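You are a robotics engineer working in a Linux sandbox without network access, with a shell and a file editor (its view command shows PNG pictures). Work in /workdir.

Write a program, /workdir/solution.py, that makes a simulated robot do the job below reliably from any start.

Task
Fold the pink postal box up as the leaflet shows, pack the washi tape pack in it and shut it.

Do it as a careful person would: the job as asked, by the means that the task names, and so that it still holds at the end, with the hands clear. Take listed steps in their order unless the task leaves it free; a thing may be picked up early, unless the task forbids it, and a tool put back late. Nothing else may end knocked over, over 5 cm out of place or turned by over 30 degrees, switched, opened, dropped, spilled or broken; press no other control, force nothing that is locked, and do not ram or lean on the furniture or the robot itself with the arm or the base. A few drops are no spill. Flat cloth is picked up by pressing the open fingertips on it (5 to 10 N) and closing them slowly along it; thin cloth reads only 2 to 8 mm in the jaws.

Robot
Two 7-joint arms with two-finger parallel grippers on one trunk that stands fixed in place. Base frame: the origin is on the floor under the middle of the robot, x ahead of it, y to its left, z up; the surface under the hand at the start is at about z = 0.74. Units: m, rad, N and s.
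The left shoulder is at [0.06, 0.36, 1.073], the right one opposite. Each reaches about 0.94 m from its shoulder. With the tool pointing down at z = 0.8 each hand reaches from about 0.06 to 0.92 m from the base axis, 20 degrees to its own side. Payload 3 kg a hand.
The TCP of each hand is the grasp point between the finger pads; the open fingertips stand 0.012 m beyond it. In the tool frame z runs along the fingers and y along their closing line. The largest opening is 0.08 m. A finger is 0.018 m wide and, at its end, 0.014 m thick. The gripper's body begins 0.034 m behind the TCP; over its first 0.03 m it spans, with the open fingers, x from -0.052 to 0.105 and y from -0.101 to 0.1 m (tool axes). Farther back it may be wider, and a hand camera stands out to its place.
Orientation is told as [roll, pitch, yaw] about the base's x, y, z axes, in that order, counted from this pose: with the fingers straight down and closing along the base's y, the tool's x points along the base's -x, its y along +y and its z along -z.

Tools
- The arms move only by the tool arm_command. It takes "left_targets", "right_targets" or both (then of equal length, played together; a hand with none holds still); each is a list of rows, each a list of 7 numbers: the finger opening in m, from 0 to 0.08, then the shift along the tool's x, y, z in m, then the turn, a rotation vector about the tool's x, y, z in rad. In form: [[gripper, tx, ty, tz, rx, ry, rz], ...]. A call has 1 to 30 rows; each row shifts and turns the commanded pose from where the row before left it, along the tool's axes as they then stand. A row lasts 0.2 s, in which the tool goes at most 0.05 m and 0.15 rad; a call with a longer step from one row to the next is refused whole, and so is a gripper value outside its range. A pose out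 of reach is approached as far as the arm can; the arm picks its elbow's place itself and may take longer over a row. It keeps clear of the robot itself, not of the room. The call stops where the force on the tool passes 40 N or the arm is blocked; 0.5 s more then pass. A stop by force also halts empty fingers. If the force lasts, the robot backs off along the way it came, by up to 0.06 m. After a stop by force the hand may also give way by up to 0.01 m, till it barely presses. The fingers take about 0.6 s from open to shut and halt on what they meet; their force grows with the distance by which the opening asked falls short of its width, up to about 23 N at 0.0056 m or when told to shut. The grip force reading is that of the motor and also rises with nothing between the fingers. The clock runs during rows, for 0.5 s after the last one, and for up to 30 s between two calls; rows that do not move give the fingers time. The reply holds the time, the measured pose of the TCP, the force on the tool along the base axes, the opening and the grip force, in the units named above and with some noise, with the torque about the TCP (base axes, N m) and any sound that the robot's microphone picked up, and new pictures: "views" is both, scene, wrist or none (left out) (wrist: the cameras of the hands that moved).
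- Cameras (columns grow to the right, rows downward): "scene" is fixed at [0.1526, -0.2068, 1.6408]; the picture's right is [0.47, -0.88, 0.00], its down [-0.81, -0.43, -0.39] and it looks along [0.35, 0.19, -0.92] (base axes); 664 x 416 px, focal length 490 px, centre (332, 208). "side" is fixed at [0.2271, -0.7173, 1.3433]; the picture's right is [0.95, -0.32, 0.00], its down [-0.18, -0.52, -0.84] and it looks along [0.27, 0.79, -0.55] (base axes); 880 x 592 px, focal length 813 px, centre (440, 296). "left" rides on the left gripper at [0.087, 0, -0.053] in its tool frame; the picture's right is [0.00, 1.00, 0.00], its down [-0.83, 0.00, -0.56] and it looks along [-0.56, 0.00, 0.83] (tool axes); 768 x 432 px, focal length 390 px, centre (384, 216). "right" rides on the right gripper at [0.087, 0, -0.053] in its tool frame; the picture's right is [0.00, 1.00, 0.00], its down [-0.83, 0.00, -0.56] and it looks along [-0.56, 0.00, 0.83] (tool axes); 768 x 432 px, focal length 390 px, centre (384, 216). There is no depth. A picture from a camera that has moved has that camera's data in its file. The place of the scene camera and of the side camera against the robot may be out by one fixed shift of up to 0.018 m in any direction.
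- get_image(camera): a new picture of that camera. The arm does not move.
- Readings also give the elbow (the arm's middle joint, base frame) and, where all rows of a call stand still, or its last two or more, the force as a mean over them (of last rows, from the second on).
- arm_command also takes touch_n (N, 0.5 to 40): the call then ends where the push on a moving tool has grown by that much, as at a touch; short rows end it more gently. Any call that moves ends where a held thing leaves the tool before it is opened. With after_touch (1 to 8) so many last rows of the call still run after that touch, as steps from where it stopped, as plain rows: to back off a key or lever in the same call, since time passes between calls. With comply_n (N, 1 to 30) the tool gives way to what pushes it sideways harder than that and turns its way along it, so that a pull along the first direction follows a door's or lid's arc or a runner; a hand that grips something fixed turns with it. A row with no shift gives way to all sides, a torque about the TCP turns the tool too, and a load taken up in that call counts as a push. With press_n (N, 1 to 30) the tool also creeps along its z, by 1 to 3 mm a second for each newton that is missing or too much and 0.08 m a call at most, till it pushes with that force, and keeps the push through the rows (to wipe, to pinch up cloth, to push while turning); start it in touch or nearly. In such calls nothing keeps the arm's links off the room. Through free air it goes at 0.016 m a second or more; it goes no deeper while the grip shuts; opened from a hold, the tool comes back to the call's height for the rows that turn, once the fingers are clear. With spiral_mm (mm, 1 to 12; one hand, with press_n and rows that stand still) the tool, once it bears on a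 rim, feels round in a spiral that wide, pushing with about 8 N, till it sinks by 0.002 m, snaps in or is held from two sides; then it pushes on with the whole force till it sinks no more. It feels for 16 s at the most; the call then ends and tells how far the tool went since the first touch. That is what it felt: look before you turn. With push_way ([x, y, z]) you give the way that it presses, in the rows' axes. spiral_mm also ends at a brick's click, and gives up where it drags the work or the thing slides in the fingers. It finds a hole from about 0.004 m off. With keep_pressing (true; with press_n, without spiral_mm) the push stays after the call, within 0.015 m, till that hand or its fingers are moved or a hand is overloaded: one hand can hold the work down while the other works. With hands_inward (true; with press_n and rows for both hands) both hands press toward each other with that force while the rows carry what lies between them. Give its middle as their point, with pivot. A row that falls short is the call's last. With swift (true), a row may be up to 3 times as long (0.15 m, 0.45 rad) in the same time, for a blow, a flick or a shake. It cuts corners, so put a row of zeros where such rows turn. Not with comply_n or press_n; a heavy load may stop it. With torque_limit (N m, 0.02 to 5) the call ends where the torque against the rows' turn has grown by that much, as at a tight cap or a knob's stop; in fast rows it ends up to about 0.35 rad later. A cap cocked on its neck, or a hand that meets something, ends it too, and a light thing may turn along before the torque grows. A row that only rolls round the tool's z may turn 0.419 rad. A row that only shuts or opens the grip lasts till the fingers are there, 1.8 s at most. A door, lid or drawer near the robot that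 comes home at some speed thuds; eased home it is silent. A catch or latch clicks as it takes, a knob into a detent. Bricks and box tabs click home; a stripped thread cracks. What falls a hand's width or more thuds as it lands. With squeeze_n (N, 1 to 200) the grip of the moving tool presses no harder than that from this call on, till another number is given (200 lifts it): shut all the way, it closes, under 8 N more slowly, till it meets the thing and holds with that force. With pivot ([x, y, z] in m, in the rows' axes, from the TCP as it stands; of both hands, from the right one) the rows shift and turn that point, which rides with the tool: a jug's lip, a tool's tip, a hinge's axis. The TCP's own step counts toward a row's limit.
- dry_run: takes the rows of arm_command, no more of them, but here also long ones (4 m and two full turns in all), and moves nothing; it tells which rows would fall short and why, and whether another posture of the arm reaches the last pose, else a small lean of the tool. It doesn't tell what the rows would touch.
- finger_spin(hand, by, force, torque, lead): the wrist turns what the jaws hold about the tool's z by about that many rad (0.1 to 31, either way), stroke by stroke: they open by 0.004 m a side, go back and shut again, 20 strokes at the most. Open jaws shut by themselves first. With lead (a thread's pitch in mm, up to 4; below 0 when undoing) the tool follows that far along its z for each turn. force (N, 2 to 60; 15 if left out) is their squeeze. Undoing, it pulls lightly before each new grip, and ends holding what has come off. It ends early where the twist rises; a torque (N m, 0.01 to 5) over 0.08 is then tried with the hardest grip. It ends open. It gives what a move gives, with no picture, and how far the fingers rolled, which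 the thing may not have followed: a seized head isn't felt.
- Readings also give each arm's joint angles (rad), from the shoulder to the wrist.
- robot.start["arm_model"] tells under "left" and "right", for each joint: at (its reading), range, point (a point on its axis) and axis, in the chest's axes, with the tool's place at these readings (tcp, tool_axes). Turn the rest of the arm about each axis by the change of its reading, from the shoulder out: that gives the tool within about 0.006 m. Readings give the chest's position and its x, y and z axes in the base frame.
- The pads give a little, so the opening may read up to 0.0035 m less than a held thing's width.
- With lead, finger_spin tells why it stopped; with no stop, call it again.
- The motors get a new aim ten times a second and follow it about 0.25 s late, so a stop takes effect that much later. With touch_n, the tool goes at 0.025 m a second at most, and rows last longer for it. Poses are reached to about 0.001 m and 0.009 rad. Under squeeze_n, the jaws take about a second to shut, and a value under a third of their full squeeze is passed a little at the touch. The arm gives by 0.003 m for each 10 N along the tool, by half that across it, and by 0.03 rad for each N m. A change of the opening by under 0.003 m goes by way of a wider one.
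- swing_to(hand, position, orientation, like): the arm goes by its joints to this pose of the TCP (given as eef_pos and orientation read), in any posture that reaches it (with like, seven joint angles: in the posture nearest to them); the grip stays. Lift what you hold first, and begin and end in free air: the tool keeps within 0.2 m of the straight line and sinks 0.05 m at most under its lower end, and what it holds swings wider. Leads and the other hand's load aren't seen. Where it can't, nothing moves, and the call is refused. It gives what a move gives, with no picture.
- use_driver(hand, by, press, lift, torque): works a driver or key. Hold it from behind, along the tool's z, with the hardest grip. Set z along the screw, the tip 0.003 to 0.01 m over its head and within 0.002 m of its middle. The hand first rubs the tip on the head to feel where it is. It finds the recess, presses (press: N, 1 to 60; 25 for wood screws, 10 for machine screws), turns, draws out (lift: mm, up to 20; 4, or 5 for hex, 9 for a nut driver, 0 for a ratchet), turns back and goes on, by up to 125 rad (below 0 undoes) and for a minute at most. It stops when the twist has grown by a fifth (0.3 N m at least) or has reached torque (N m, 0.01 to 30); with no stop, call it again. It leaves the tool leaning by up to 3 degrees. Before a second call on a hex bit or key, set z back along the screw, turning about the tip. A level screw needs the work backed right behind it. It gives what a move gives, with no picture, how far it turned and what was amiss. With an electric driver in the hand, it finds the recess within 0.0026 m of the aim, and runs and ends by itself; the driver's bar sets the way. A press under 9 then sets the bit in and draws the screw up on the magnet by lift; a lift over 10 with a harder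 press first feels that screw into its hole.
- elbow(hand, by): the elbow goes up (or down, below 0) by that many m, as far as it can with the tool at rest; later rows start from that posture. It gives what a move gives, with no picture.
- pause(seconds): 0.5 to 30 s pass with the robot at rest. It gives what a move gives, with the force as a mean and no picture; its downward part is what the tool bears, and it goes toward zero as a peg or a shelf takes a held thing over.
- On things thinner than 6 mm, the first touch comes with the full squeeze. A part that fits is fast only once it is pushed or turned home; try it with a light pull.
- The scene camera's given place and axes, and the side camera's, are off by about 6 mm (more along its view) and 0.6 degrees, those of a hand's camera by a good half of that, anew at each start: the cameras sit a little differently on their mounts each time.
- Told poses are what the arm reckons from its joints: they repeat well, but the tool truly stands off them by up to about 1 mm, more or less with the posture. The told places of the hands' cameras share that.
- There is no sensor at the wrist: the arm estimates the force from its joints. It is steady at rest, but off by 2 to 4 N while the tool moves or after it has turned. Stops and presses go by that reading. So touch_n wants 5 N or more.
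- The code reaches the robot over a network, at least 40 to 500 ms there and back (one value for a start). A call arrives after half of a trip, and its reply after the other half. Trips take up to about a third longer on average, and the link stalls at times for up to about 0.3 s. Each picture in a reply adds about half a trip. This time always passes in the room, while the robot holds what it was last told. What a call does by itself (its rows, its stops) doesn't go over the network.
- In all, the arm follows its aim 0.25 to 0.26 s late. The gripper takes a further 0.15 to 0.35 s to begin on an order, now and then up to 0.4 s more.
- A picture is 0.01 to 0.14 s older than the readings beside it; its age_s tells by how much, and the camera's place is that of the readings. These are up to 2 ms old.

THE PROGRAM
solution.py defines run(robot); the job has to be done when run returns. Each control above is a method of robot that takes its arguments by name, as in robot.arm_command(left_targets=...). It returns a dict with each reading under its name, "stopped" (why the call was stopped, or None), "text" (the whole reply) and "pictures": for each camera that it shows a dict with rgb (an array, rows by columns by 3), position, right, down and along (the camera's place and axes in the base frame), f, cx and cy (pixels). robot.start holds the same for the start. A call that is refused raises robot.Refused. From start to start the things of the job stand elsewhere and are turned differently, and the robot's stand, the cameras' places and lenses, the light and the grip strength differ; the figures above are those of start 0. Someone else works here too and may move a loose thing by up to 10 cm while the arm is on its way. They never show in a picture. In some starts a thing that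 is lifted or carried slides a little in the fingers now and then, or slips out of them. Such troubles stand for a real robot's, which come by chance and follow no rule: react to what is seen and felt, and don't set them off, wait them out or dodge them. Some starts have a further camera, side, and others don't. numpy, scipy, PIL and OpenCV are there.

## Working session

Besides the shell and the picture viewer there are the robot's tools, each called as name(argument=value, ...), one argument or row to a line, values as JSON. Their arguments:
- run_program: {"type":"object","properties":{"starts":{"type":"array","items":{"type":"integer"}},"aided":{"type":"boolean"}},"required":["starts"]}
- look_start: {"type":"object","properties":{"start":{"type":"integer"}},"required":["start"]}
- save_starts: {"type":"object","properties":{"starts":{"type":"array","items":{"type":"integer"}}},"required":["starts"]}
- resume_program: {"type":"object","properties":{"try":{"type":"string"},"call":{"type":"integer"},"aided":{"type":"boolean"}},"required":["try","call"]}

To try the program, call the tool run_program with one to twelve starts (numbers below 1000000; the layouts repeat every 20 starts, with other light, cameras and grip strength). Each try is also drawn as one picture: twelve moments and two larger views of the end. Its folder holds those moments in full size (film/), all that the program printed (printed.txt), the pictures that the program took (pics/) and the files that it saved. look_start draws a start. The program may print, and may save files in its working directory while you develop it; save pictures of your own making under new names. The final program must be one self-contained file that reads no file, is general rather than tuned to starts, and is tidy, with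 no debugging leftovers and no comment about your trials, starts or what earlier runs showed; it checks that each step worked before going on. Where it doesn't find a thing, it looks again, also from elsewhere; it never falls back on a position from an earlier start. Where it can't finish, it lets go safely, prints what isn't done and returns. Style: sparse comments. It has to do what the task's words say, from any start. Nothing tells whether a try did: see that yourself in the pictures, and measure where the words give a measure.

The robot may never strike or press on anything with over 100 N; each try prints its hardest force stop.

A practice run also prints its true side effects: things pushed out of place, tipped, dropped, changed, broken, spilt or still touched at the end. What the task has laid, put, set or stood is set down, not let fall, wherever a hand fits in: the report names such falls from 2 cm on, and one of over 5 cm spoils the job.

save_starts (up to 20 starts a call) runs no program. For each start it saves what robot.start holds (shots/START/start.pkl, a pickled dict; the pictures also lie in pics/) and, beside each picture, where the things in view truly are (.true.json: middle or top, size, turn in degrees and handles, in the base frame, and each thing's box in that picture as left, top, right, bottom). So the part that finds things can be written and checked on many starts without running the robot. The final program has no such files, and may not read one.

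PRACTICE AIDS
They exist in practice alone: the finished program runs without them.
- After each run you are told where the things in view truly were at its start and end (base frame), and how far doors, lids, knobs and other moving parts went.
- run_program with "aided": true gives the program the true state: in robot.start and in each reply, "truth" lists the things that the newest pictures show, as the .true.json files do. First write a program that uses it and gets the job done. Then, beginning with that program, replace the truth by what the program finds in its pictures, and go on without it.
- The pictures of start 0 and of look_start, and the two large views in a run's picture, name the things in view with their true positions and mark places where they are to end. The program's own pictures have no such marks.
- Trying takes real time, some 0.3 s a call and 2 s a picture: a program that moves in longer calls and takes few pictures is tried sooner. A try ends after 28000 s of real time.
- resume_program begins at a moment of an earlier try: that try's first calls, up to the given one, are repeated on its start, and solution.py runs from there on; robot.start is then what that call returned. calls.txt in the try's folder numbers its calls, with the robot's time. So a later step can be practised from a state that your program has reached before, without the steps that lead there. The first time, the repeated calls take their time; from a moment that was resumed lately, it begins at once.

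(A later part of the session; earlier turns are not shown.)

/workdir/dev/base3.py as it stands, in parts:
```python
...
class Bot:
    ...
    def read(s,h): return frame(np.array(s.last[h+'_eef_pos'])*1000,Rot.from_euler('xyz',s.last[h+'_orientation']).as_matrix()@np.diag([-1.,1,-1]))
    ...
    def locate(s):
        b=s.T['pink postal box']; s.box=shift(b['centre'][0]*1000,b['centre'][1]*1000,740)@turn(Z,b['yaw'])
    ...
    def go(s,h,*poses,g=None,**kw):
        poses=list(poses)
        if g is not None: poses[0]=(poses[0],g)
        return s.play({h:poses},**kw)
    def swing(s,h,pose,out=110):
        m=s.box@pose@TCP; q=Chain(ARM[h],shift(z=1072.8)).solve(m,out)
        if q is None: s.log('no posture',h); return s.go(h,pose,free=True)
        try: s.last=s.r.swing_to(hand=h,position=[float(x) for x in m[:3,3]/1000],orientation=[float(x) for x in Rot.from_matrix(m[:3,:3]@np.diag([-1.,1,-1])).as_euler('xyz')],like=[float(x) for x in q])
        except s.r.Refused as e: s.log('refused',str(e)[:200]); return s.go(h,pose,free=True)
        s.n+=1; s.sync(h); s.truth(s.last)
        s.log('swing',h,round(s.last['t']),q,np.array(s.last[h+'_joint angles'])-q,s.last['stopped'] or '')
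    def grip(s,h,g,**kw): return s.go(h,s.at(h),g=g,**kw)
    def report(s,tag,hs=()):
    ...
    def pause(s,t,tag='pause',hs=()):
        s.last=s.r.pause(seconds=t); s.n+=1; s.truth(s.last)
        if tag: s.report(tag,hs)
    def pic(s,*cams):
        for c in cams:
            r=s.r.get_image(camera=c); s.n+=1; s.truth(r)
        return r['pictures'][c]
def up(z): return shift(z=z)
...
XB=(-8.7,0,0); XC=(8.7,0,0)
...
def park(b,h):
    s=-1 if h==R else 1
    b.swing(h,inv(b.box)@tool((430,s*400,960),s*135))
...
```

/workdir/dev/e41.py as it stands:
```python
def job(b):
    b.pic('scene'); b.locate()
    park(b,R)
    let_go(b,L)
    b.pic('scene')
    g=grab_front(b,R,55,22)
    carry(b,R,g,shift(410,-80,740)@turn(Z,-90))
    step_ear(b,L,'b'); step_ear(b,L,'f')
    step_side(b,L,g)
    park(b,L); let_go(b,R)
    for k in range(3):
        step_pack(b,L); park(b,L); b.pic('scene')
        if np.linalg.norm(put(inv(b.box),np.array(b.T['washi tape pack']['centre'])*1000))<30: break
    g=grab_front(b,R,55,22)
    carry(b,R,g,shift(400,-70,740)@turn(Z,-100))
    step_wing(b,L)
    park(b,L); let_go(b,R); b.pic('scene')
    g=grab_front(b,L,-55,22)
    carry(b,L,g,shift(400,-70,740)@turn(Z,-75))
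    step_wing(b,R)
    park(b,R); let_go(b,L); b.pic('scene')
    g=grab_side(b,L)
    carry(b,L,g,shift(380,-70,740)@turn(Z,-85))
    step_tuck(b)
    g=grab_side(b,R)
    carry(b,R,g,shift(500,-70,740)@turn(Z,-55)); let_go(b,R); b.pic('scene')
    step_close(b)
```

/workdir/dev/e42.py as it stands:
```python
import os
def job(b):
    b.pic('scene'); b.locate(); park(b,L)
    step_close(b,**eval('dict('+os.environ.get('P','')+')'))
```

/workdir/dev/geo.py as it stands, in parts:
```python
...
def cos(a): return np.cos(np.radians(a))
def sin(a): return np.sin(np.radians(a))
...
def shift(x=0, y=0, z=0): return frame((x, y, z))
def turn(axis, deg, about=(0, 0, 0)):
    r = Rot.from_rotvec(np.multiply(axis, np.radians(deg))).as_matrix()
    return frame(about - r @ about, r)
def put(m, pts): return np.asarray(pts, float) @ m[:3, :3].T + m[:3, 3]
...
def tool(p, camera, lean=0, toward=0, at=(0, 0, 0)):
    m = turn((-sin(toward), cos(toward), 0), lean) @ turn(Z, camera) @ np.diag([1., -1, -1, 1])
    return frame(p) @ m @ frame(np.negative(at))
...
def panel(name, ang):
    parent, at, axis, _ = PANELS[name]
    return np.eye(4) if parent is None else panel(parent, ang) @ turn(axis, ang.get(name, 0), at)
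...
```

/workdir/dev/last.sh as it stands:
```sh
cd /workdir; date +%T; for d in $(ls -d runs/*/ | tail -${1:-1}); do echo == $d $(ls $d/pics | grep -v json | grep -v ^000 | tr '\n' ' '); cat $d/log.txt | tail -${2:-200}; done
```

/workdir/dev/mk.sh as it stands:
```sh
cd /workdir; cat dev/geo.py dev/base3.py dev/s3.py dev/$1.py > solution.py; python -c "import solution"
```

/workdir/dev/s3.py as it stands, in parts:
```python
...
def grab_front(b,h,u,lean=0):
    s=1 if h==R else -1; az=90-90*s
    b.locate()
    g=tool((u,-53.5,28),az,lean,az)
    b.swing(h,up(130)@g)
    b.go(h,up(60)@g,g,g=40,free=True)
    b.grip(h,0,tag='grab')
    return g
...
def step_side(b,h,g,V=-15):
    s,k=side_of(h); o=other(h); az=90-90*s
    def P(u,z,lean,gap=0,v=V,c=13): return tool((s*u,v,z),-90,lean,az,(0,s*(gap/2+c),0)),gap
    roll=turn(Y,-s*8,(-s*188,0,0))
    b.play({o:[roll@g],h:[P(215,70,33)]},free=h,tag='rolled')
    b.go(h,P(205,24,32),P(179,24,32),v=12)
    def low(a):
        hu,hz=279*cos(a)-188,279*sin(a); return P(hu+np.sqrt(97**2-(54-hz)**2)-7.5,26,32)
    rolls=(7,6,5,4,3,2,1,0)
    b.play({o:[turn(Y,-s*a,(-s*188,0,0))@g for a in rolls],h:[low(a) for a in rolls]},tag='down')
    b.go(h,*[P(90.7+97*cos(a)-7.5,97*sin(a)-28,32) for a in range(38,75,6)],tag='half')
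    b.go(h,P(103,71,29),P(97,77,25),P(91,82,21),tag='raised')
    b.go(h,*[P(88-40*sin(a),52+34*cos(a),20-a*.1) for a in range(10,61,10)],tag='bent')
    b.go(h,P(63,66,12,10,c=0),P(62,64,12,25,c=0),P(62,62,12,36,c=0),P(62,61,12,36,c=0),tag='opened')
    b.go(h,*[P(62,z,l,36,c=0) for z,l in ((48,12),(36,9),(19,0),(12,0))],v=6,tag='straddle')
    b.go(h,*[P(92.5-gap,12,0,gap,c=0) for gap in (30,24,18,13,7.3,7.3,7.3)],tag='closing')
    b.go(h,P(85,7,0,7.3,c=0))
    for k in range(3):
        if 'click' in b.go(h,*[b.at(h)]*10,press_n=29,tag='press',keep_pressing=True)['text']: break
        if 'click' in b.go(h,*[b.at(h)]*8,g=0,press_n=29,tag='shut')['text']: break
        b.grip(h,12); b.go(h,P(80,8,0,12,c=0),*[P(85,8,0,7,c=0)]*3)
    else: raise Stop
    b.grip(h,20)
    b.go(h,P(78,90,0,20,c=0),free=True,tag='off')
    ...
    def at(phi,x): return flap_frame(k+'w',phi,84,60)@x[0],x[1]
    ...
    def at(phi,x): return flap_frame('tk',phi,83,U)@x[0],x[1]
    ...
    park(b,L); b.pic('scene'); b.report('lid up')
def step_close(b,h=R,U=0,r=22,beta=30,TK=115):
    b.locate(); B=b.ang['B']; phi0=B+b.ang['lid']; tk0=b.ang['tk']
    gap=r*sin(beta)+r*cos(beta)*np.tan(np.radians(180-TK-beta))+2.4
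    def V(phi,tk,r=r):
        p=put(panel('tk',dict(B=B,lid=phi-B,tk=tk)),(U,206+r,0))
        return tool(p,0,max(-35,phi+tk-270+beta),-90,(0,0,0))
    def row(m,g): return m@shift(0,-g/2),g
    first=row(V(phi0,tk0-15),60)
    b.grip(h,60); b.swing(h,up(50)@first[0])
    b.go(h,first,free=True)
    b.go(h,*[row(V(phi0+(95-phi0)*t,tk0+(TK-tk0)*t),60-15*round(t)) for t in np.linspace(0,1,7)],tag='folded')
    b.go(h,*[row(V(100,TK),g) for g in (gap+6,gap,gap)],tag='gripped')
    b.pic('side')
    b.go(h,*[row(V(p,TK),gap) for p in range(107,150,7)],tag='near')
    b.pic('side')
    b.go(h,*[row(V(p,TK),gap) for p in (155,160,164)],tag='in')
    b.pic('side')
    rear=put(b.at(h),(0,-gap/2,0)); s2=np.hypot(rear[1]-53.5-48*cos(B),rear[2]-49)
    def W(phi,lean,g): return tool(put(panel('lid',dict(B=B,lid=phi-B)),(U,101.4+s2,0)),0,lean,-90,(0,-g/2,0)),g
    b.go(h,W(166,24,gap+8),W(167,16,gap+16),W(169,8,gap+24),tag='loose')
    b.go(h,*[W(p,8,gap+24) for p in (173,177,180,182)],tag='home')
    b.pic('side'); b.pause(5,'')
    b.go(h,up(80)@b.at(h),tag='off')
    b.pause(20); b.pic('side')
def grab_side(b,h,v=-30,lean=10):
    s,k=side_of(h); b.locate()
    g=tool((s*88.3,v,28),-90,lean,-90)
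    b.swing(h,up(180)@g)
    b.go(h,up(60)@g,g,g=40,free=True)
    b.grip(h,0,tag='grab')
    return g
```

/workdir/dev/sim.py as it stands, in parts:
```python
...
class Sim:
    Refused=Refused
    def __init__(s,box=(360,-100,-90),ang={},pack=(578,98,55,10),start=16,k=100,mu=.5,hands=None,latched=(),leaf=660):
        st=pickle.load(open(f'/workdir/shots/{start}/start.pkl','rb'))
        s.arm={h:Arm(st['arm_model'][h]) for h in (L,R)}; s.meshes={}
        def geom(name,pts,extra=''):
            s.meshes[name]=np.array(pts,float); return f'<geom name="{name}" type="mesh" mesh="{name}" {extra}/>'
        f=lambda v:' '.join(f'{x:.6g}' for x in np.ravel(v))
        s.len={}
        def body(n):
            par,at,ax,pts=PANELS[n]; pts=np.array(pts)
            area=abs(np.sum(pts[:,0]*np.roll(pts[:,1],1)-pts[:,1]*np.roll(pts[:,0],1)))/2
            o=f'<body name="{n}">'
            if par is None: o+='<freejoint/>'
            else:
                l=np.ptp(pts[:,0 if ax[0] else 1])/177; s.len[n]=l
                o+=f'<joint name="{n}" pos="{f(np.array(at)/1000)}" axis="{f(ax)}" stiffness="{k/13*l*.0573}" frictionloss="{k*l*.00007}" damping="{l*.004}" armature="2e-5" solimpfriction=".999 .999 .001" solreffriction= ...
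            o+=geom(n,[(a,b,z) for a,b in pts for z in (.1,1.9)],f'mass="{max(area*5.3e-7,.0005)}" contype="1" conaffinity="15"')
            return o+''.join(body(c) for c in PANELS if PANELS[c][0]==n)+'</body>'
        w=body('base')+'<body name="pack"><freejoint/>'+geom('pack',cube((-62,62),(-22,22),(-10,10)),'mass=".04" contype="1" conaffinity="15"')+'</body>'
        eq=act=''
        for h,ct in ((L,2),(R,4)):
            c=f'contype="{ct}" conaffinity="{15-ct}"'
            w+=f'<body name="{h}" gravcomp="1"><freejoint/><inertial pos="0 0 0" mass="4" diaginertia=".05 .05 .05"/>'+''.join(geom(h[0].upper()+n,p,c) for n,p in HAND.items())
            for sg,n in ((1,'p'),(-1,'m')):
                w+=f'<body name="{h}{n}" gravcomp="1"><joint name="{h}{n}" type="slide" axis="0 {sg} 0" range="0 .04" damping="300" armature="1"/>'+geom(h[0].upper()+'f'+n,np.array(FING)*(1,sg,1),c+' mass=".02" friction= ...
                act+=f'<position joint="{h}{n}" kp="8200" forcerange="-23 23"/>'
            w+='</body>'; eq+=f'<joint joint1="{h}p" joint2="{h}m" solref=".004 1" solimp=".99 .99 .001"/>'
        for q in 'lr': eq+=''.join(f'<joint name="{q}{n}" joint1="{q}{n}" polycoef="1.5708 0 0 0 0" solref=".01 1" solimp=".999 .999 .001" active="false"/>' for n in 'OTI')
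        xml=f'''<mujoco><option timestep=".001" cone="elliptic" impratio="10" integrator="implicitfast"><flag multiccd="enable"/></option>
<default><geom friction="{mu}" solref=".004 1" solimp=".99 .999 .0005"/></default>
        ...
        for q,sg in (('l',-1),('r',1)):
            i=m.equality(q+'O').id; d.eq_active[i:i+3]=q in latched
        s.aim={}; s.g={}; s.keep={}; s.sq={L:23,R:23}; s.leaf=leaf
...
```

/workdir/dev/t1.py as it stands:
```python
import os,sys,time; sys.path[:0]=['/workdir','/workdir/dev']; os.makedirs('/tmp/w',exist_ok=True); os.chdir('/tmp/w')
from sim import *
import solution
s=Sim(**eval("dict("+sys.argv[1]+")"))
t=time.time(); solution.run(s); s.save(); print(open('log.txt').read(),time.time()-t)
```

View /workdir/runs/042_start16/film.png

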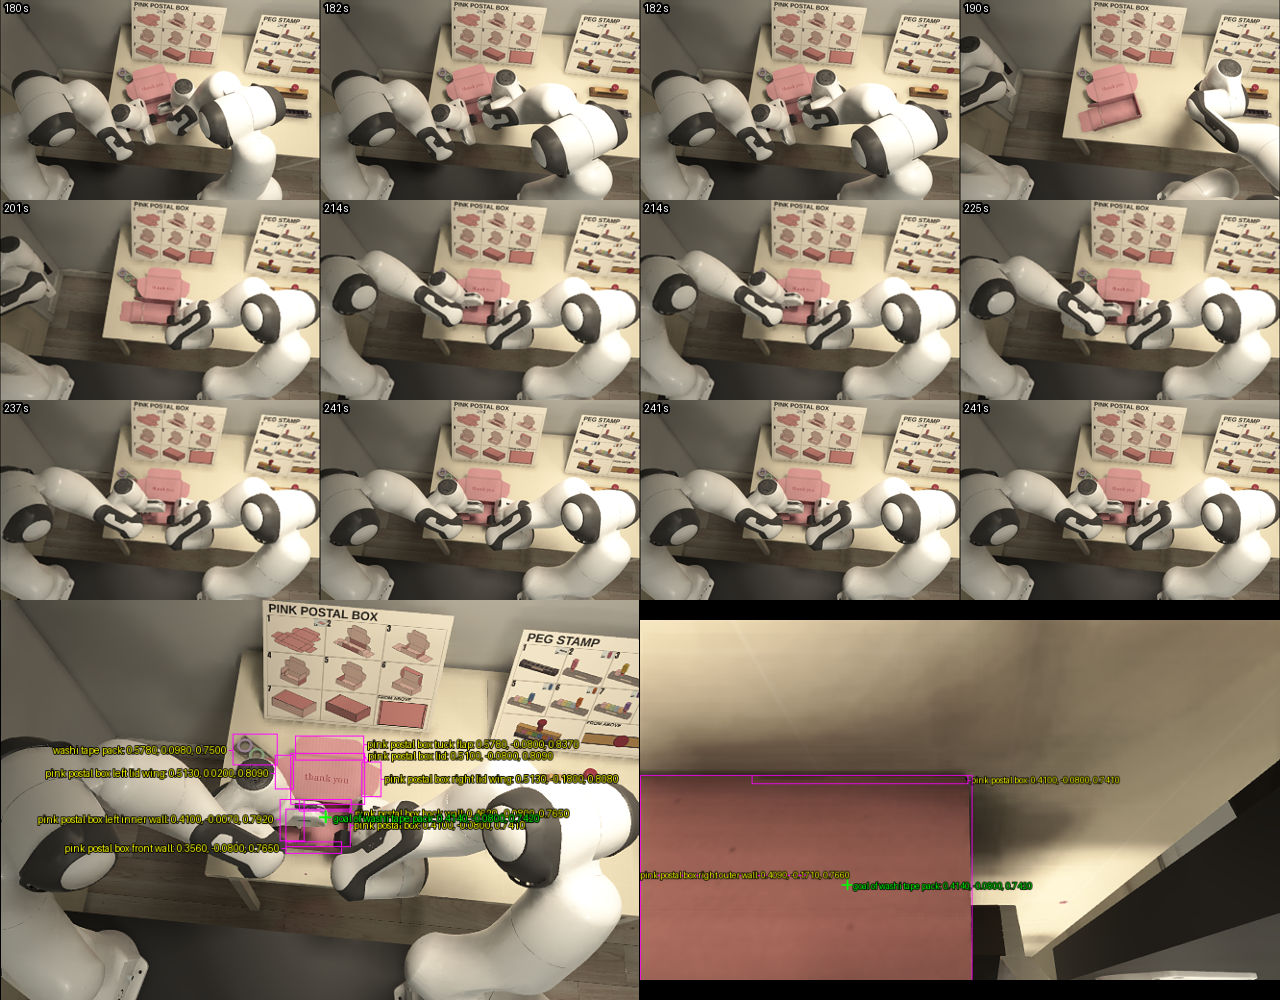

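```bash
cd /workdir && python - <<'E'
s=open('dev/s3.py').read()
old=s[s.index("    b.go(h,P(63,66,12,10,c=0)"):s.index("    b.go(h,*[P(92.5-gap,12,0,gap,c=0)")]
new="""    b.go(h,P(63,66,13,10,c=0),P(62,65,13,25,c=0),P(62,65,13,40,c=0),*[P(62,64,13,54,c=0)]*3,tag='opened')
    b.go(h,*[P(62,z,l,gap,c=0) for z,l,gap in ((58,13,54),(53,13,54),(51,13,48),(49,13,42),(48,12,36),(47,12,36),(36,9,36),(19,0,36),(12,0,36))],v=6,tag='straddle')
"""
s=s.replace(old,new)
open('dev/s3.py','w').write(s)
E
cat > dev/e43.py <<'E'
def job(b):
    b.pic('scene'); b.locate(); park(b,L); park(b,R)
    g=grab_front(b,R,55,22)
    b.swing(L,tool((-150,-30,130),-90,20,180))
    step_side(b,L,g)
E
sh dev/mk.sh e43; python dev/t1.py "k=140,box=(410,-80,-90),latched='r',ang=dict(F=(86,81),lfe=86,lbe=88,rfe=89,rbe=89,rO=(90,51),rT=(90,50),rI=(90,66),B=(89,88),lid=(-66,-60))" | grep -v ^swing | cut -c1-220;  sh dev/mk.sh e41
```

```text
[6:8] grab r[55 -54 28] e[0 -0 0] F[0 -0 0] g1.7 |box[0 -0 1] 0/0 F=90 B=86 lfe=85 lbe=87 rfe=90 rbe=89 rO=90 rT=90 rI=90 lid=-65 {RJOINT4=0}
[8:10] rolled r[60 -54 46] e[-0 -0.1 0 ] F[-0 -0 0] g1.7 l[-226 -15 63] e[0 -0 -0] F[0 0 0] g-1.1 |box[1 -0 20] -0/11 F=83 {}
[10:14] down r[56 -53 28] e[1.1 0 0.4] F[6 0 2] g1.7 l[-176 -15 19] e[-0.9 -0.1 0.4] F[-4 -2 2] g-1.2 |box[2 0 1] -0/0 F=90 B=83 lO=12 lT=21 lI=16 {Lf:lI=8}
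[11:16] half l[-121 -15 59] e[-0.5 -0.1 0.6] F[-2 -0 3] g-1.1 |box[1 0 1] -0/0 lfe=87 lO=51 lT=45 {Lf:lI=3}
[12:17] raised l[-103 -15 77] e[-0.2 0 0 ] F[-1 0 0] g-1.1 |box[1 0 1] -0/0 lO=74 lT=29 lI=7 {Lf:lI=3}
[13:18] bent l[-66 -15 66] e[-0.3 -0 0.3] F[-2 0 1] g-1.1 |box[1 0 1] -0/0 lfe=90 lbe=90 lO=91 lT=47 lI=15 {Lf:lI=1}
[14:20] opened l[-88 -15 58] e[-0 0 0.4] F[-0 0 2] g54.0 |box[1 0 1] -0/0 lO=87 lT=56 {Lf:lI=2}
[15:23] straddle l[-80 -15 12] e[0.2 0 0.4] F[1 0 2] g36.1 |box[1 0 1] -0/0 B=85 lO=90 lT=120 lI=26 {Lf:lI=2}
[16:25] closing l[-89 -15 12] e[0.3 -0.1 -0.1] F[1 -0 -0] g7.4 |box[0 -0 1] 0/0 lT=90 lI=90 lid=-63 !!sound click l {Lf:lI=3 Lf:lO=4}
[18:27] press l[-88 -15 4] e[0 0 0] F[1 -6 29] g7.4 |box[0 -0 1] 0/0 {Lf:lI=5 LBODY:lT=8}
[19:30] shut l[-88 -15 4] e[0 0 0] F[-1 0 0] g6.4 |box[0 -0 1] 0/0 {LBODY:lT=11}
[22:34] press l[-88 -15 4] e[0 0 0] F[1 -3 30] g7.1 |box[0 -0 1] 0/0 {LBODY:lT=10 Lf:lO=2 Lf:lI=5}
[23:36] STOP shut l[-88 -15 4] e[0 0 0] F[2 0 1] g6.4 |box[0 -0 1] -0/0 !!stopped left: force limit {LBODY:lT=11}
 5.257248640060425
```

resume_program(
  try="037_start16",
  call=89,
  aided=true,
)

```text
start 16: the program ran to its end; ended at 409 s after 116 calls; force stops 1, the hardest at 40 N; side effects: post box front is still touched; picture: runs/043_start16/film.png
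truly, at the start (base frame, m): pink postal box middle [0.359, -0.101, 0.741], turned -94.0 degrees; washi tape pack middle [0.578, 0.098, 0.75], turned 55.0 degrees; pink postal box inside top [0.363, -0.101, 0.742], turned -94.0 degrees; pink postal box right back ear middle [0.427, -0.218, 0.741], turned to 0.0 degrees (shut 90.0, open 0.0); pink postal box right lid wing middle [0.507, -0.212, 0.741], turned to 0.0 degrees (shut 90.0, open 0.0); leaflet middle [0.784, -0.115, 0.873], turned -90.0 degrees; pink postal box right inner wall middle [0.347, -0.267, 0.741], turned to 0.0 degrees (shut 90.0, open 0.0); pink postal box right wall top middle [0.349, -0.242, 0.741], turned to 0.0 degrees (shut 90.0, open 0.0); letter peg middle [0.475, -0.5, 0.767], turned -90.0 degrees; pink postal box left lid wing middle [0.522, -0.013, 0.741], turned to 0.0 degrees (shut 90.0, open 0.0); pink postal box right outer wall middle [0.351, -0.215, 0.741], turned to 0.0 degrees (shut 90.0, open 0.0); letter peg middle [0.42, -0.5, 0.767], turned -90.0 degrees; letter peg middle [0.53, -0.5, 0.767], turned -90.0 degrees; letter rack middle [0.475, -0.5, 0.75], turned -90.0 degrees; pink postal box lid middle [0.513, -0.112, 0.741], turned to -0.0 degrees (shut 90.0, open 0.0); pink postal box back wall middle [0.437, -0.106, 0.741], turned to -0.0 degrees (shut 90.0, open 0.0)
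truly, at the end (base frame, m): pink postal box middle [0.417, -0.062, 0.741], turned -77.0 degrees; washi tape pack middle [0.417, -0.062, 0.752], turned 103.0 degrees; pink postal box inside top [0.421, -0.061, 0.742], turned -77.0 degrees; pink postal box right front ear middle [0.408, -0.155, 0.763], turned to 89.5 degrees (shut 90.0, open 0.0); pink postal box right wall top middle [0.437, -0.148, 0.789], turned to 88.0 degrees (shut 90.0, open 0.0); pink postal box right inner wall middle [0.437, -0.146, 0.766], turned to 91.2 degrees (shut 90.0, open 0.0); pink postal box right outer wall middle [0.438, -0.151, 0.765], turned to 89.4 degrees (shut 90.0, open 0.0); pink postal box right back ear middle [0.467, -0.141, 0.763], turned to 89.5 degrees (shut 90.0, open 0.0); pink postal box front wall middle [0.366, -0.074, 0.765], turned to 91.6 degrees (shut 90.0, open 0.0); pink postal box right lid wing middle [0.464, -0.133, 0.841], turned to 100.0 degrees (shut 90.0, open 0.0); pink postal box lid middle [0.463, -0.051, 0.841], turned to 7.1 degrees (shut 90.0, open 0.0); pink postal box back wall middle [0.469, -0.05, 0.765], turned to 90.1 degrees (shut 90.0, open 0.0); pink postal box tuck flap middle [0.437, -0.058, 0.9], turned to 63.8 degrees (shut 90.0, open 0.0); pink postal box left front ear middle [0.368, 0.017, 0.763], turned to 89.5 degrees (shut 90.0, open 0.0); pink postal box left wall top middle [0.397, 0.024, 0.789], turned to 91.5 degrees (shut 90.0, open 0.0); pink postal box left inner wall middle [0.398, 0.022, 0.765], turned to 88.9 degrees (shut 90.0, open 0.0)
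truly, parts that move: pink postal box right back ear turns from 90 (shut) to 0 (open) degrees: 0 at the start, 0 to 89.5 on the way, 89.5 at the end; pink postal box right lid wing turns from 90 (shut) to 0 (open) degrees: 0 at the start, -7.7 to 171.1 on the way, 100 at the end; pink postal box right inner wall turns from 90 (shut) to 0 (open) degrees: 0 at the start, 0 to 91.2 on the way, 91.2 at the end; pink postal box right wall top turns from 90 (shut) to 0 (open) degrees: 0 at the start, 0 to 88.2 on the way, 88 at the end; pink postal box left lid wing turns from 90 (shut) to 0 (open) degrees: 0 at the start, -0.8 to 163.9 on the way, 95.9 at the end; pink postal box right outer wall turns from 90 (shut) to 0 (open) degrees: 0 at the start, 0 to 89.4 on the way, 89.4 at the end; pink postal box lid turns from 90 (shut) to 0 (open) degrees: -0 at the start, -107 to 25.6 on the way, 7.1 at the end; pink postal box back wall turns from 90 (shut) to 0 (open) degrees: -0 at the start, -0 to 90.1 on the way, 90.1 at the end
```

```bash
cd /workdir && sh dev/last.sh | grep -v ^swing | tail -n +14 | grep -v -E "wing|hooked|\] (back|over)" | cut -c1-200
```

```text
[29:237] bent l[-66 -14 66] e[-0.3 0.6 0.1] F[-1 -0 1] g0.0 |box[1 0 1] -0/0 lO=90 lT=52 lI=12
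[30:239] opened l[-89 -15 58] e[-0.2 -0.1 -0.2] F[2 -1 1] g54.1 |box[1 -1 1] -0/0 lO=82 lT=67
[31:242] straddle l[-80 -15 12] e[-0.1 0.4 -0.2] F[2 -0 1] g35.7 |box[1 0 1] -0/0 lO=89 lT=96 lI=54
[32:244] STOP closing l[-88 -15 13] e[0 0 0] F[4 1 -2] g6.5 |box[0 -1 1] -0/0 lT=74 lI=106 !!stopped in row 7 (left hand): the held thing left the tool; the commanded pose is now the measured one
[33:245] closing l[-88 -15 12] e[0.7 0.1 -0.2] F[3 0 -2] g7.1 |box[1 0 1] -0/0 lT=81 lI=99
[35:249] press l[-87 -14 4] e[0 0 0] F[-2 -8 28] g7.8 |box[1 0 1] -0/0 lO=90 lT=91 lI=89 !!heard: click, click
[37:251] off l[-90 -15 77] e[-0 -0.1 -0 ] F[2 -2 -4] g19.7 |box[1 0 1] -0/0
[46:270] pack l[-178 167 9] e[-0.3 -0.1 -0.3] F[-0 -1 -2] g43.2 |box[1 0 1] -0/0 lid=-69
[50:275] set l[0 -0 16] e[0.2 0.8 4.1] F[-3 -3 9] g42.8 |box[0 0 1] -0/0
[52:278] packed l[-1 -1 122] e[-0.5 0.2 -0.4] F[1 -2 -4] g50.0 |box[0 0 1] -0/0
[57:287] grab r[55 -53 29] e[0.2 -0.6 0.5] F[0 1 -1] g1.9 |box[0 0 1] -0/0
[63:300] poke l[-64 120 71] e[-0.3 -0.5 -0.8] F[-2 -2 0] g18.5 |box[1 0 1] -1/0 lid=-90 lw=105
[68:311] off l[-80 104 158] e[-0.3 0 0.4] F[2 -1 -3] g18.4 |box[0 0 1] 0/0
[76:326] grab l[-56 -53 28] e[-0.7 0.2 0.1] F[-0 -1 -2] g1.9 |box[0 -1 1] 0/0
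[83:342] poke r[65 120 72] e[0.5 -0.7 -0.3] F[1 -1 -0] g17.9 |box[1 1 2] 1/1 lid=-87 rw=114
[88:353] off r[80 104 158] e[0 -0.3 -0 ] F[0 1 -0] g17.7 |box[3 -1 1] 0/0
[96:370] grab l[-89 -30 28] e[-0.5 0.2 -0.1] F[1 -2 -2] g6.5 |box[-1 0 1] 0/0
[100:379] at tuck r[20 186 70] e[0.2 -0 -0.1] F[0 1 -2] g29.1 |box[0 1 1] 0/0 lid=-76
[103:386] poke r[20 124 101] e[0.1 0.7 0.7] F[3 7 2] g18.9 |box[-0 -1 1] -1/0 B=89 lid=-69 tk=116
[104:388] up r[19 54 149] e[-0.7 0.2 0.3] F[-0 3 -0] g18.0 |box[0 0 1] -1/0 B=90 lid=-22 tk=110
[107:391] left l[-239 -28 88] e[-0.7 0.7 0.1] F[2 -1 -2] g24.5 |box[0 0 1] -1/0
[108:392] upright r[20 -11 134] e[-0.5 -0.4 -0.1] F[0 2 2] g18.0 |box[0 17 1] 0/0 lid=26 tk=90
[110:399] off r[20 44 212] e[-0.3 -0.7 -0.8] F[0 2 -2] g18.0 |box[1 24 1] 1/0 lid=8 tk=64
[112:402] lid up |box[1 24 1] 1/0
[114:408] STOP r[88 -29 50] e[0 0 0] F[1 -0 5] g39.9 |box[-6 14 1] 7/0 F=92 !!stopped in row 5 (right hand): the force on the tool passed its limit at 40 N (the readings are from after the stop); the 
```

```bash
cd /workdir && python - <<'E'
s=open('dev/s3.py').read()
old=s[s.index("def step_close"):s.index("def grab_side")]
new="""def step_close(b,h=L,U=0,r=22,beta=30,TK=115):
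    b.locate(); B=b.ang['B']; phi0=B+b.ang['lid']; tk0=b.ang['tk']; flip=turn(Z,180*(h==L))
    gap=r*sin(beta)+r*cos(beta)*np.tan(np.radians(180-TK-beta))+2.4
    def V(phi,tk,g):
        p=put(panel('tk',dict(B=B,lid=phi-B,tk=tk)),(U,206+r,0))
        return tool(p,0,max(-35,phi+tk-270+beta),-90,(0,g/2,0))@flip,g
    first=V(phi0,tk0-15,60)
    b.grip(h,60); b.swing(h,up(70)@first[0])
    b.go(h,first,free=True)
    b.go(h,*[V(phi0+(95-phi0)*t,tk0+(TK-tk0)*t,60-15*round(t)) for t in np.linspace(0,1,7)],tag='folded')
    b.go(h,*[V(100,TK,g) for g in (gap+6,gap,gap)],tag='gripped')
    b.pic('side')
    b.go(h,*[V(p,TK,gap) for p in range(107,150,7)],tag='near')
    b.pic('side')
    b.go(h,*[V(p,TK,gap) for p in (155,160,164)],tag='in')
    b.pic('side')
    rear=put(b.at(h)@flip,(0,-gap/2,0)); s2=np.hypot(rear[1]-53.5-48*cos(B),rear[2]-49)
    def W(phi,lean,g): return tool(put(panel('lid',dict(B=B,lid=phi-B)),(U,101.4+s2,0)),0,lean,-90,(0,-g/2,0))@flip,g
    b.go(h,W(166,24,gap+8),W(167,16,gap+16),W(169,8,gap+24),tag='loose')
    b.go(h,*[W(p,8,gap+24) for p in (173,177,180,182)],tag='home')
    b.pic('side'); b.pause(1,'')
    b.go(h,up(8)@b.at(h),tag='off')
    b.pause(10); b.pic('side'); b.report('end')
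"""
s=s.replace(old,new)
open('dev/s3.py','w').write(s)
E
sed -i 's/park(b,L)$/park(b,L); park(b,R)/' dev/e42.py; sh dev/mk.sh e42; sed -i 's/500,-70,-55/400,-62,-85/g' dev/up.txt;  python dev/t1.py "k=140,$(cat dev/up.txt)" | cut -c1-250; grep -n "" runs/043_start16/calls.txt | tail -7
```

```text
swing left 2 [ 0.6 -0.5 -0.8  2.7 -0.5  0.8 -0.5] [0. 0. 0. 0. 0. 0. 0.] 
swing right 4 [ 0.6 -0.5 -0.8  2.7 -0.5  0.8 -0.5] [0. 0. 0. 0. 0. 0. 0.] 
swing left 7 [-0.1  0.7  0.9  1.7 -0.   1.4 -0.6] [0. 0. 0. 0. 0. 0. 0.] 
[7:9] folded l[-0 45 132] e[-0.2 -0.1 0.8] F[2 -0 3] g45.3 |box[-1 5 1] 1/0 F=88 B=91 lfe=90 lbe=89 rfe=90 rbe=89 lO=90 lT=90 lI=90 rO=90 rT=90 rI=90 lid=6 lw=97 rw=97 tk=109 {Lf:tk=4}
[8:10] gripped l[-0 30 135] e[-0.2 0 0.5] F[-1 0 2] g27.6 |box[-1 4 1] 0/0 lid=10 {Lf:tk=4 Lf:lid=6}
[10:12] near l[-0 -27 87] e[-0.1 -0.1 0.3] F[-0 -0 2] g27.5 |box[-1 4 1] 0/0 lid=58 tk=107 {Lf:lid=3 Lf:tk=4}
[12:13] in l[-0 -34 65] e[-0 -0.1 0.3] F[-0 -0 1] g27.4 |box[-1 5 1] 0/0 lid=73 tk=106 {Lf:lid=2 Lf:tk=3}
[14:14] loose l[-0 -50 62] e[-0 0.3 0.4] F[-0 1 2] g50.9 |box[-1 6 2] 0/1 F=79 lid=79 tk=91 {Lf:tk=2 Lf:lid=3}
[15:15] home l[-0 -52 44] e[-0.1 0.2 0.3] F[-0 1 1] g50.8 |box[-1 5 1] 0/0 lid=91 tk=88 {Lf:lid=2}
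[18:17] off l[-0 -52 52] e[-0.1 0 0.4] F[-1 0 2] g50.8 |box[-1 5 1] 0/0 lid=85 tk=90 {Lf:lid=1}
[19:27] pause |box[-1 5 1] 0/0 {Lf:lid=1}
[20:27] end |box[-1 5 1] 0/0
 4.157454967498779
199:199 399.3 s arm_command
200:200 402.4 s swing_to
201:201 402.5 s get_image
202:202 406.3 s swing_to
203:203 408.4 s arm_command
204:204 408.5 s get_image
205:205 408.7 s get_image
```

```bash
cd /workdir && sed -i '/grab_side(b,R)/d; /shift(500,-70/d' dev/e41.py && sh dev/mk.sh e41
```

```text
(no output)
```

resume_program(
  try="037_start16",
  call=89,
  aided=true,
)

```text
start 16: the program ran to its end; ended at 409 s after 118 calls; force stops 0; side effects: none; picture: runs/044_start16/film.png
truly, at the start (base frame, m): pink postal box middle [0.359, -0.101, 0.741], turned -94.0 degrees; washi tape pack middle [0.578, 0.098, 0.75], turned 55.0 degrees; pink postal box inside top [0.363, -0.101, 0.742], turned -94.0 degrees; pink postal box right back ear middle [0.427, -0.218, 0.741], turned to 0.0 degrees (shut 90.0, open 0.0); pink postal box right lid wing middle [0.507, -0.212, 0.741], turned to 0.0 degrees (shut 90.0, open 0.0); leaflet middle [0.784, -0.115, 0.873], turned -90.0 degrees; pink postal box right inner wall middle [0.347, -0.267, 0.741], turned to 0.0 degrees (shut 90.0, open 0.0); pink postal box right wall top middle [0.349, -0.242, 0.741], turned to 0.0 degrees (shut 90.0, open 0.0); letter peg middle [0.475, -0.5, 0.767], turned -90.0 degrees; pink postal box left lid wing middle [0.522, -0.013, 0.741], turned to 0.0 degrees (shut 90.0, open 0.0); pink postal box right outer wall middle [0.351, -0.215, 0.741], turned to 0.0 degrees (shut 90.0, open 0.0); letter peg middle [0.42, -0.5, 0.767], turned -90.0 degrees; letter peg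 middle [0.53, -0.5, 0.767], turned -90.0 degrees; letter rack middle [0.475, -0.5, 0.75], turned -90.0 degrees; pink postal box lid middle [0.513, -0.112, 0.741], turned to -0.0 degrees (shut 90.0, open 0.0); pink postal box back wall middle [0.437, -0.106, 0.741], turned to -0.0 degrees (shut 90.0, open 0.0)
truly, at the end (base frame, m): pink postal box middle [0.379, -0.071, 0.741], turned -85.0 degrees; washi tape pack middle [0.378, -0.073, 0.752], turned 95.0 degrees; pink postal box inside top [0.383, -0.071, 0.742], turned -85.0 degrees; pink postal box tuck flap middle [0.435, -0.067, 0.905], turned to 63.0 degrees (shut 90.0, open 0.0); pink postal box lid middle [0.444, -0.066, 0.841], turned to -3.7 degrees (shut 90.0, open 0.0); pink postal box right lid wing middle [0.434, -0.147, 0.845], turned to 98.5 degrees (shut 90.0, open 0.0); pink postal box left lid wing middle [0.421, 0.013, 0.845], turned to 96.9 degrees (shut 90.0, open 0.0); pink postal box right wall top middle [0.386, -0.16, 0.789], turned to 88.0 degrees (shut 90.0, open 0.0); pink postal box back wall middle [0.434, -0.067, 0.765], turned to 85.1 degrees (shut 90.0, open 0.0); pink postal box right back ear middle [0.418, -0.157, 0.765], turned to 89.4 degrees (shut 90.0, open 0.0); pink postal box left wall top middle [0.372, 0.017, 0.789], turned to 92.0 degrees (shut 90.0, open 0.0); pink postal box right inner wall middle [0.386, -0.157, 0.766], turned to 91.2 degrees (shut 90.0, open 0.0); pink postal box right outer wall middle [0.386, -0.162, 0.765], turned to 89.4 degrees (shut 90.0, open 0.0); pink postal box left back ear middle [0.404, 0.02, 0.765], turned to 89.4 degrees (shut 90.0, open 0.0); pink postal box front wall middle [0.325, -0.076, 0.765], turned to 89.6 degrees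 (shut 90.0, open 0.0); pink postal box left inner wall middle [0.372, 0.015, 0.765], turned to 88.3 degrees (shut 90.0, open 0.0)
truly, parts that move: pink postal box right back ear turns from 90 (shut) to 0 (open) degrees: 0 at the start, 0 to 89.4 on the way, 89.4 at the end; pink postal box right lid wing turns from 90 (shut) to 0 (open) degrees: 0 at the start, -7.7 to 168 on the way, 98.5 at the end; pink postal box right inner wall turns from 90 (shut) to 0 (open) degrees: 0 at the start, 0 to 91.2 on the way, 91.2 at the end; pink postal box right wall top turns from 90 (shut) to 0 (open) degrees: 0 at the start, 0 to 88.2 on the way, 88 at the end; pink postal box left lid wing turns from 90 (shut) to 0 (open) degrees: 0 at the start, -1 to 165.4 on the way, 96.9 at the end; pink postal box right outer wall turns from 90 (shut) to 0 (open) degrees: 0 at the start, 0 to 89.4 on the way, 89.4 at the end; pink postal box lid turns from 90 (shut) to 0 (open) degrees: -0 at the start, -106.8 to 17.9 on the way, -3.7 at the end; pink postal box back wall turns from 90 (shut) to 0 (open) degrees: -0 at the start, -0 to 88.7 on the way, 85.1 at the end
```

```bash
cd /workdir && sh dev/last.sh | grep -v ^swing | tail -n +16 | grep -v -E "wing|hooked|\] (back|over|grab|poke)" | cut -c1-200
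```

```text
[31:242] straddle l[-80 -15 12] e[0 -0.3 0.3] F[2 -1 1] g35.7 |box[0 -1 1] -0/0 lO=89 lT=96 lI=53
[32:244] STOP closing l[-89 -16 13] e[0 0 0] F[3 1 -2] g6.5 |box[-1 -1 1] -0/0 lT=74 lI=106 !!stopped in row 7 (left hand): the held thing left the tool; the commanded pose is now the measured one
[33:246] closing l[-89 -15 12] e[0.1 0.1 0 ] F[2 0 -2] g7.5 |box[0 -1 1] -0/0 lT=80 lI=100
[35:249] press l[-87 -14 4] e[0 0 0] F[-5 -7 30] g8.7 |box[0 -1 1] -0/0 lO=90 lT=92 lI=88 !!heard: click, click
[37:251] off l[-90 -15 77] e[-0 -0 -0] F[2 -1 -4] g19.6 |box[0 0 1] -0/0
[46:270] pack l[-178 169 10] e[0.1 0.2 -0.3] F[-0 -1 -1] g43.2 |box[0 -1 1] -0/0 lid=-69
[50:275] set l[0 -1 12] e[0 0.4 0.1] F[-1 -2 0] g43.2 |box[0 1 1] -0/1 lid=-74
[52:278] packed l[-0 -1 122] e[-0.1 0.1 -0.3] F[1 -2 -3] g50.2 |box[0 1 1] -0/0 lid=-70
[69:312] off l[-80 105 158] e[-0.1 0 -0.1] F[0 -0 -2] g17.5 |box[0 0 1] 0/0
[89:354] off r[81 105 158] e[0.3 0.2 -0.1] F[1 0 -0] g17.9 |box[1 -1 1] -1/0
[101:380] at tuck r[20 186 70] e[0.3 -0 0 ] F[-0 2 -2] g28.7 |box[-0 -2 1] 0/0 lid=-73
[105:387] up r[20 54 148] e[-0.4 -0.4 -0.2] F[1 3 -1] g18.2 |box[-0 -2 1] -1/0 lid=-20 tk=110
[108:390] left l[-240 -29 87] e[-0.8 0.3 -0.3] F[2 -1 -2] g24.5 |box[-0 -2 1] -1/0
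[109:392] upright r[20 -12 134] e[-0 -1.3 0 ] F[-0 1 0] g18.0 |box[2 -2 1] -1/0 lid=18
[111:399] off r[20 44 212] e[-0.2 -0.6 -0.5] F[0 2 -1] g18.0 |box[1 -1 1] 0/0 lid=-4 tk=63
[113:402] lid up |box[1 -1 1] 0/0
refused it found no way there; nothing moved
[115:408] STOP l[-39 88 220] e[0 0 0] F[-24 -3 -0] g60.4 |box[0 0 1] 0/0 !!left hand out of reach, approached as far as the arm can: row 12 (row 12: the arm would meet the other arm; short by 0.034 m 
```

```bash
cd /workdir && sed -i 's/park(b,L); park(b,R)/park(b,R)/' dev/e42.py && sh dev/mk.sh e42; tail -7 runs/044_start16/calls.txt
```

```text
200 398.9 s arm_command
201 402.0 s swing_to
202 402.1 s get_image
203 403.4 s arm_command
204 408.4 s arm_command
205 408.5 s get_image
206 408.7 s get_image
```

resume_program(
  try="044_start16",
  call=201,
  aided=true,
)

```text
start 16: the program ran to its end; ended at 434 s after 19 calls; force stops 0; side effects: post box lid is still touched; picture: runs/045_start16/film.png
truly, at the start (base frame, m): pink postal box middle [0.359, -0.101, 0.741], turned -94.0 degrees; washi tape pack middle [0.578, 0.098, 0.75], turned 55.0 degrees; pink postal box inside top [0.363, -0.101, 0.742], turned -94.0 degrees; pink postal box right back ear middle [0.427, -0.218, 0.741], turned to 0.0 degrees (shut 90.0, open 0.0); pink postal box right lid wing middle [0.507, -0.212, 0.741], turned to 0.0 degrees (shut 90.0, open 0.0); leaflet middle [0.784, -0.115, 0.873], turned -90.0 degrees; pink postal box right inner wall middle [0.347, -0.267, 0.741], turned to 0.0 degrees (shut 90.0, open 0.0); pink postal box right wall top middle [0.349, -0.242, 0.741], turned to 0.0 degrees (shut 90.0, open 0.0); letter peg middle [0.475, -0.5, 0.767], turned -90.0 degrees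; pink postal box left lid wing middle [0.522, -0.013, 0.741], turned to 0.0 degrees (shut 90.0, open 0.0); pink postal box right outer wall middle [0.351, -0.215, 0.741], turned to 0.0 degrees (shut 90.0, open 0.0); letter peg middle [0.42, -0.5, 0.767], turned -90.0 degrees; letter peg middle [0.53, -0.5, 0.767], turned -90.0 degrees; letter rack middle [0.475, -0.5, 0.75], turned -90.0 degrees; pink postal box lid middle [0.513, -0.112, 0.741], turned to -0.0 degrees (shut 90.0, open 0.0); pink postal box back wall middle [0.437, -0.106, 0.741], turned to -0.0 degrees (shut 90.0, open 0.0)
truly, at the end (base frame, m): pink postal box middle [0.404, -0.07, 0.741], turned -85.0 degrees; pink postal box inside top [0.408, -0.069, 0.742], turned -85.0 degrees; pink postal box tuck flap middle [0.338, -0.076, 0.778], turned to 49.9 degrees (shut 90.0, open 0.0); pink postal box front wall middle [0.35, -0.075, 0.765], turned to 89.8 degrees (shut 90.0, open 0.0); pink postal box lid middle [0.404, -0.07, 0.791], turned to 86.4 degrees (shut 90.0, open 0.0); pink postal box left front ear middle [0.365, 0.016, 0.764], turned to 89.5 degrees (shut 90.0, open 0.0); pink postal box right lid wing middle [0.408, -0.15, 0.774], turned to 97.5 degrees (shut 90.0, open 0.0); pink postal box left wall top middle [0.395, 0.019, 0.789], turned to 91.8 degrees (shut 90.0, open 0.0); pink postal box right wall top middle [0.412, -0.158, 0.789], turned to 87.9 degrees (shut 90.0, open 0.0); pink postal box right inner wall middle [0.412, -0.155, 0.766], turned to 91.2 degrees (shut 90.0, open 0.0); pink postal box left outer wall middle [0.395, 0.021, 0.765], turned to 89.5 degrees (shut 90.0, open 0.0); pink postal box right outer wall middle [0.412, -0.16, 0.765], turned to 89.4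 degrees (shut 90.0, open 0.0); pink postal box back wall middle [0.456, -0.065, 0.765], turned to 91.0 degrees (shut 90.0, open 0.0); pink postal box right back ear middle [0.442, -0.155, 0.763], turned to 89.5 degrees (shut 90.0, open 0.0); letter peg middle [0.475, -0.5, 0.767], turned -90.0 degrees; letter peg middle [0.53, -0.5, 0.767], turned -90.0 degrees
truly, parts that move: pink postal box right back ear turns from 90 (shut) to 0 (open) degrees: 0 at the start, 0 to 89.5 on the way, 89.5 at the end; pink postal box right lid wing turns from 90 (shut) to 0 (open) degrees: 0 at the start, -7.7 to 166.6 on the way, 97.5 at the end; pink postal box right inner wall turns from 90 (shut) to 0 (open) degrees: 0 at the start, 0 to 91.2 on the way, 91.2 at the end; pink postal box right wall top turns from 90 (shut) to 0 (open) degrees: 0 at the start, 0 to 88.2 on the way, 87.9 at the end; pink postal box left lid wing turns from 90 (shut) to 0 (open) degrees: 0 at the start, -1.7 to 165 on the way, 96.5 at the end; pink postal box right outer wall turns from 90 (shut) to 0 (open) degrees: 0 at the start, 0 to 89.4 on the way, 89.4 at the end; pink postal box lid turns from 90 (shut) to 0 (open) degrees: -0 at the start, -108.2 to 87.9 on the way, 86.4 at the end; pink postal box back wall turns from 90 (shut) to 0 (open) degrees: -0 at the start, -0 to 91.6 on the way, 91 at the end
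```

```bash
cd /workdir && sh dev/last.sh | grep -v ^swing | cut -c1-200
```

```text
02:09:11
== runs/045_start16/ 245_scene.png 252_side.png 254_side.png 256_side.png 259_side.png 264_side.png
[6:412] folded l[ 1 44 132] e[0.5 0.4 -0.1] F[2 -4 2] g44.9 |box[1 -0 1] 0/0 F=90 B=91 lfe=90 rfe=90 rbe=90 lO=90 lT=92 lI=88 rO=89 rT=88 rI=91 lid=5 lw=97 rw=98 tk=117
[7:414] gripped l[-0 29 134] e[-0.3 0.6 -0.7] F[-0 -0 0] g27.4 |box[-0 7 1] 0/0 lid=13 tk=111
[9:416] near l[ 0 -28 86] e[0.4 -0 -0.4] F[-1 -2 1] g26.9 |box[1 16 1] 0/0 lid=63 tk=75
[11:417] in l[ 0 -34 64] e[0.2 0.4 -0.2] F[1 -2 0] g26.9 |box[1 18 1] 0/0 lid=76 tk=70
[13:419] loose l[ 0 -51 62] e[0.1 -0.1 -0.3] F[1 -1 -0] g51.2 |box[1 15 1] -1/0 lid=80 tk=68
[14:420] home l[ 0 -53 48] e[0.3 0.4 4.7] F[-4 -4 14] g51.0 |box[2 15 1] -1/0 lid=88 tk=31
[17:423] off l[ 0 -52 51] e[0.4 0.6 -1 ] F[1 -3 -1] g51.0 |box[2 15 1] -1/0 tk=50
[18:434] pause |box[2 15 1] -1/0
[19:434] end |box[2 15 1] -1/0
```

```bash
cd /workdir && python - <<'E'
import cv2,numpy as np
ims=[cv2.imread(f'runs/045_start16/pics/{n}_side.png')[150:500,150:550] for n in (252,254,256,264)]
cv2.imwrite('pics/m.png',np.hstack(ims))
E
```

```text
(no output)
```

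View /workdir/pics/m.png

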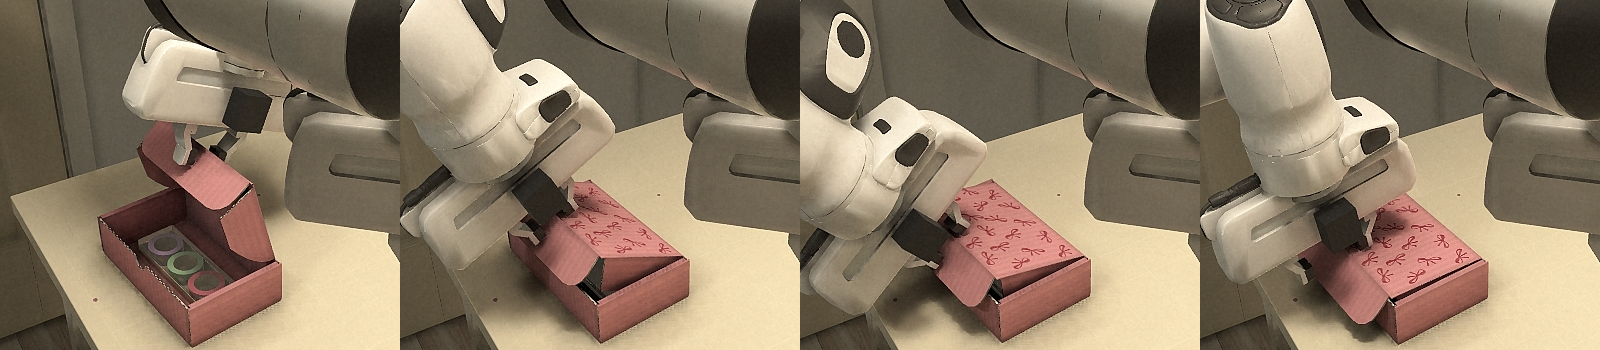

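```bash
cd /workdir && sed -i "s/mass=\".02\" friction=\".9\"'/mass=\".02\" friction=\"%s\"'%fmu/; s/latched=(),leaf=660/latched=(),leaf=660,fmu=.9/" dev/sim.py && python - <<'E'
s=open('dev/sim.py').read()
s=s.replace("for n in 'OTI')","for n in ('O','T','I','fe','be'))").replace("d.eq_active[i:i+3]","d.eq_active[i:i+5]")
s=s.replace("""        xml=f'''""","""        eq+='<joint name="lockF" joint1="F" polycoef="1.5708 0 0 0 0" solref=".01 1" solimp=".999 .999 .001" active="%s"/>'%str(len(latched)==2).lower()\n        xml=f'''""")
open('dev/sim.py','w').write(s)
s=open('dev/s3.py').read()
s=s.replace("""    first=V(phi0,tk0-15,60)
""","""    first=V(phi0,tk0-15,60)
    stop=shift(20,56,36)@turn(X,-38)@turn(Y,22)@tool((0,0,0),90,at=XB)
    b.swing(R,shift(30,40,130)@stop); b.go(R,shift(0,30,20)@stop,stop,g=0,free=True,tag='stop')
""").replace("max(-35,phi+tk-270+beta)","max(-12,phi+tk-270+beta)").replace("U=0,r=22","U=-5,r=22")
s=s.replace("""    b.go(h,*[V(phi0+(95-phi0)*t,tk0+(TK-tk0)*t,60-15*round(t)) for t in np.linspace(0,1,7)],tag='folded')
    b.go(h,*[V(100,TK,g) for g in (gap+6,gap,gap)],tag='gripped')""","""    b.go(h,*[V(phi0+(112-phi0)*t,tk0+(TK-tk0)*t,50-15*t) for t in np.linspace(0,1,7)],tag='folded')
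    b.go(h,*[V(114,TK,g) for g in (gap+3,gap,gap)],tag='gripped')""").replace("range(107,150,7)","range(121,150,7)")
s=s.replace("b.go(h,up(8)@b.at(h),tag='off')","b.go(h,up(40)@b.at(h),tag='off')")
open('dev/s3.py','w').write(s)
E
sh dev/mk.sh e42;  python dev/t1.py "k=140,fmu=.6,$(cat dev/up.txt)" | cut -c1-250
```

```text
swing right 2 [ 0.6 -0.5 -0.8  2.7 -0.5  0.8 -0.5] [0. 0. 0. 0. 0. 0. 0.] 
swing right 4 [-0.5  0.6  0.9  1.9  0.1  1.3 -2.7] [0. 0. 0. 0. 0. 0. 0.] 
[4:5] STOP stop r[20 63 32] e[0 0 0] F[-0 -0 0] g-1.1 |box[-0 -3 1] -1/0 F=90 B=91 lfe=90 lbe=90 rfe=90 rbe=90 lO=90 lT=90 lI=90 rO=90 rT=90 rI=90 lw=97 rw=97 tk=67 !!stopped right: force limit {RCAM:table=86 RBLK:lid=0}
 0.7138597965240479
```

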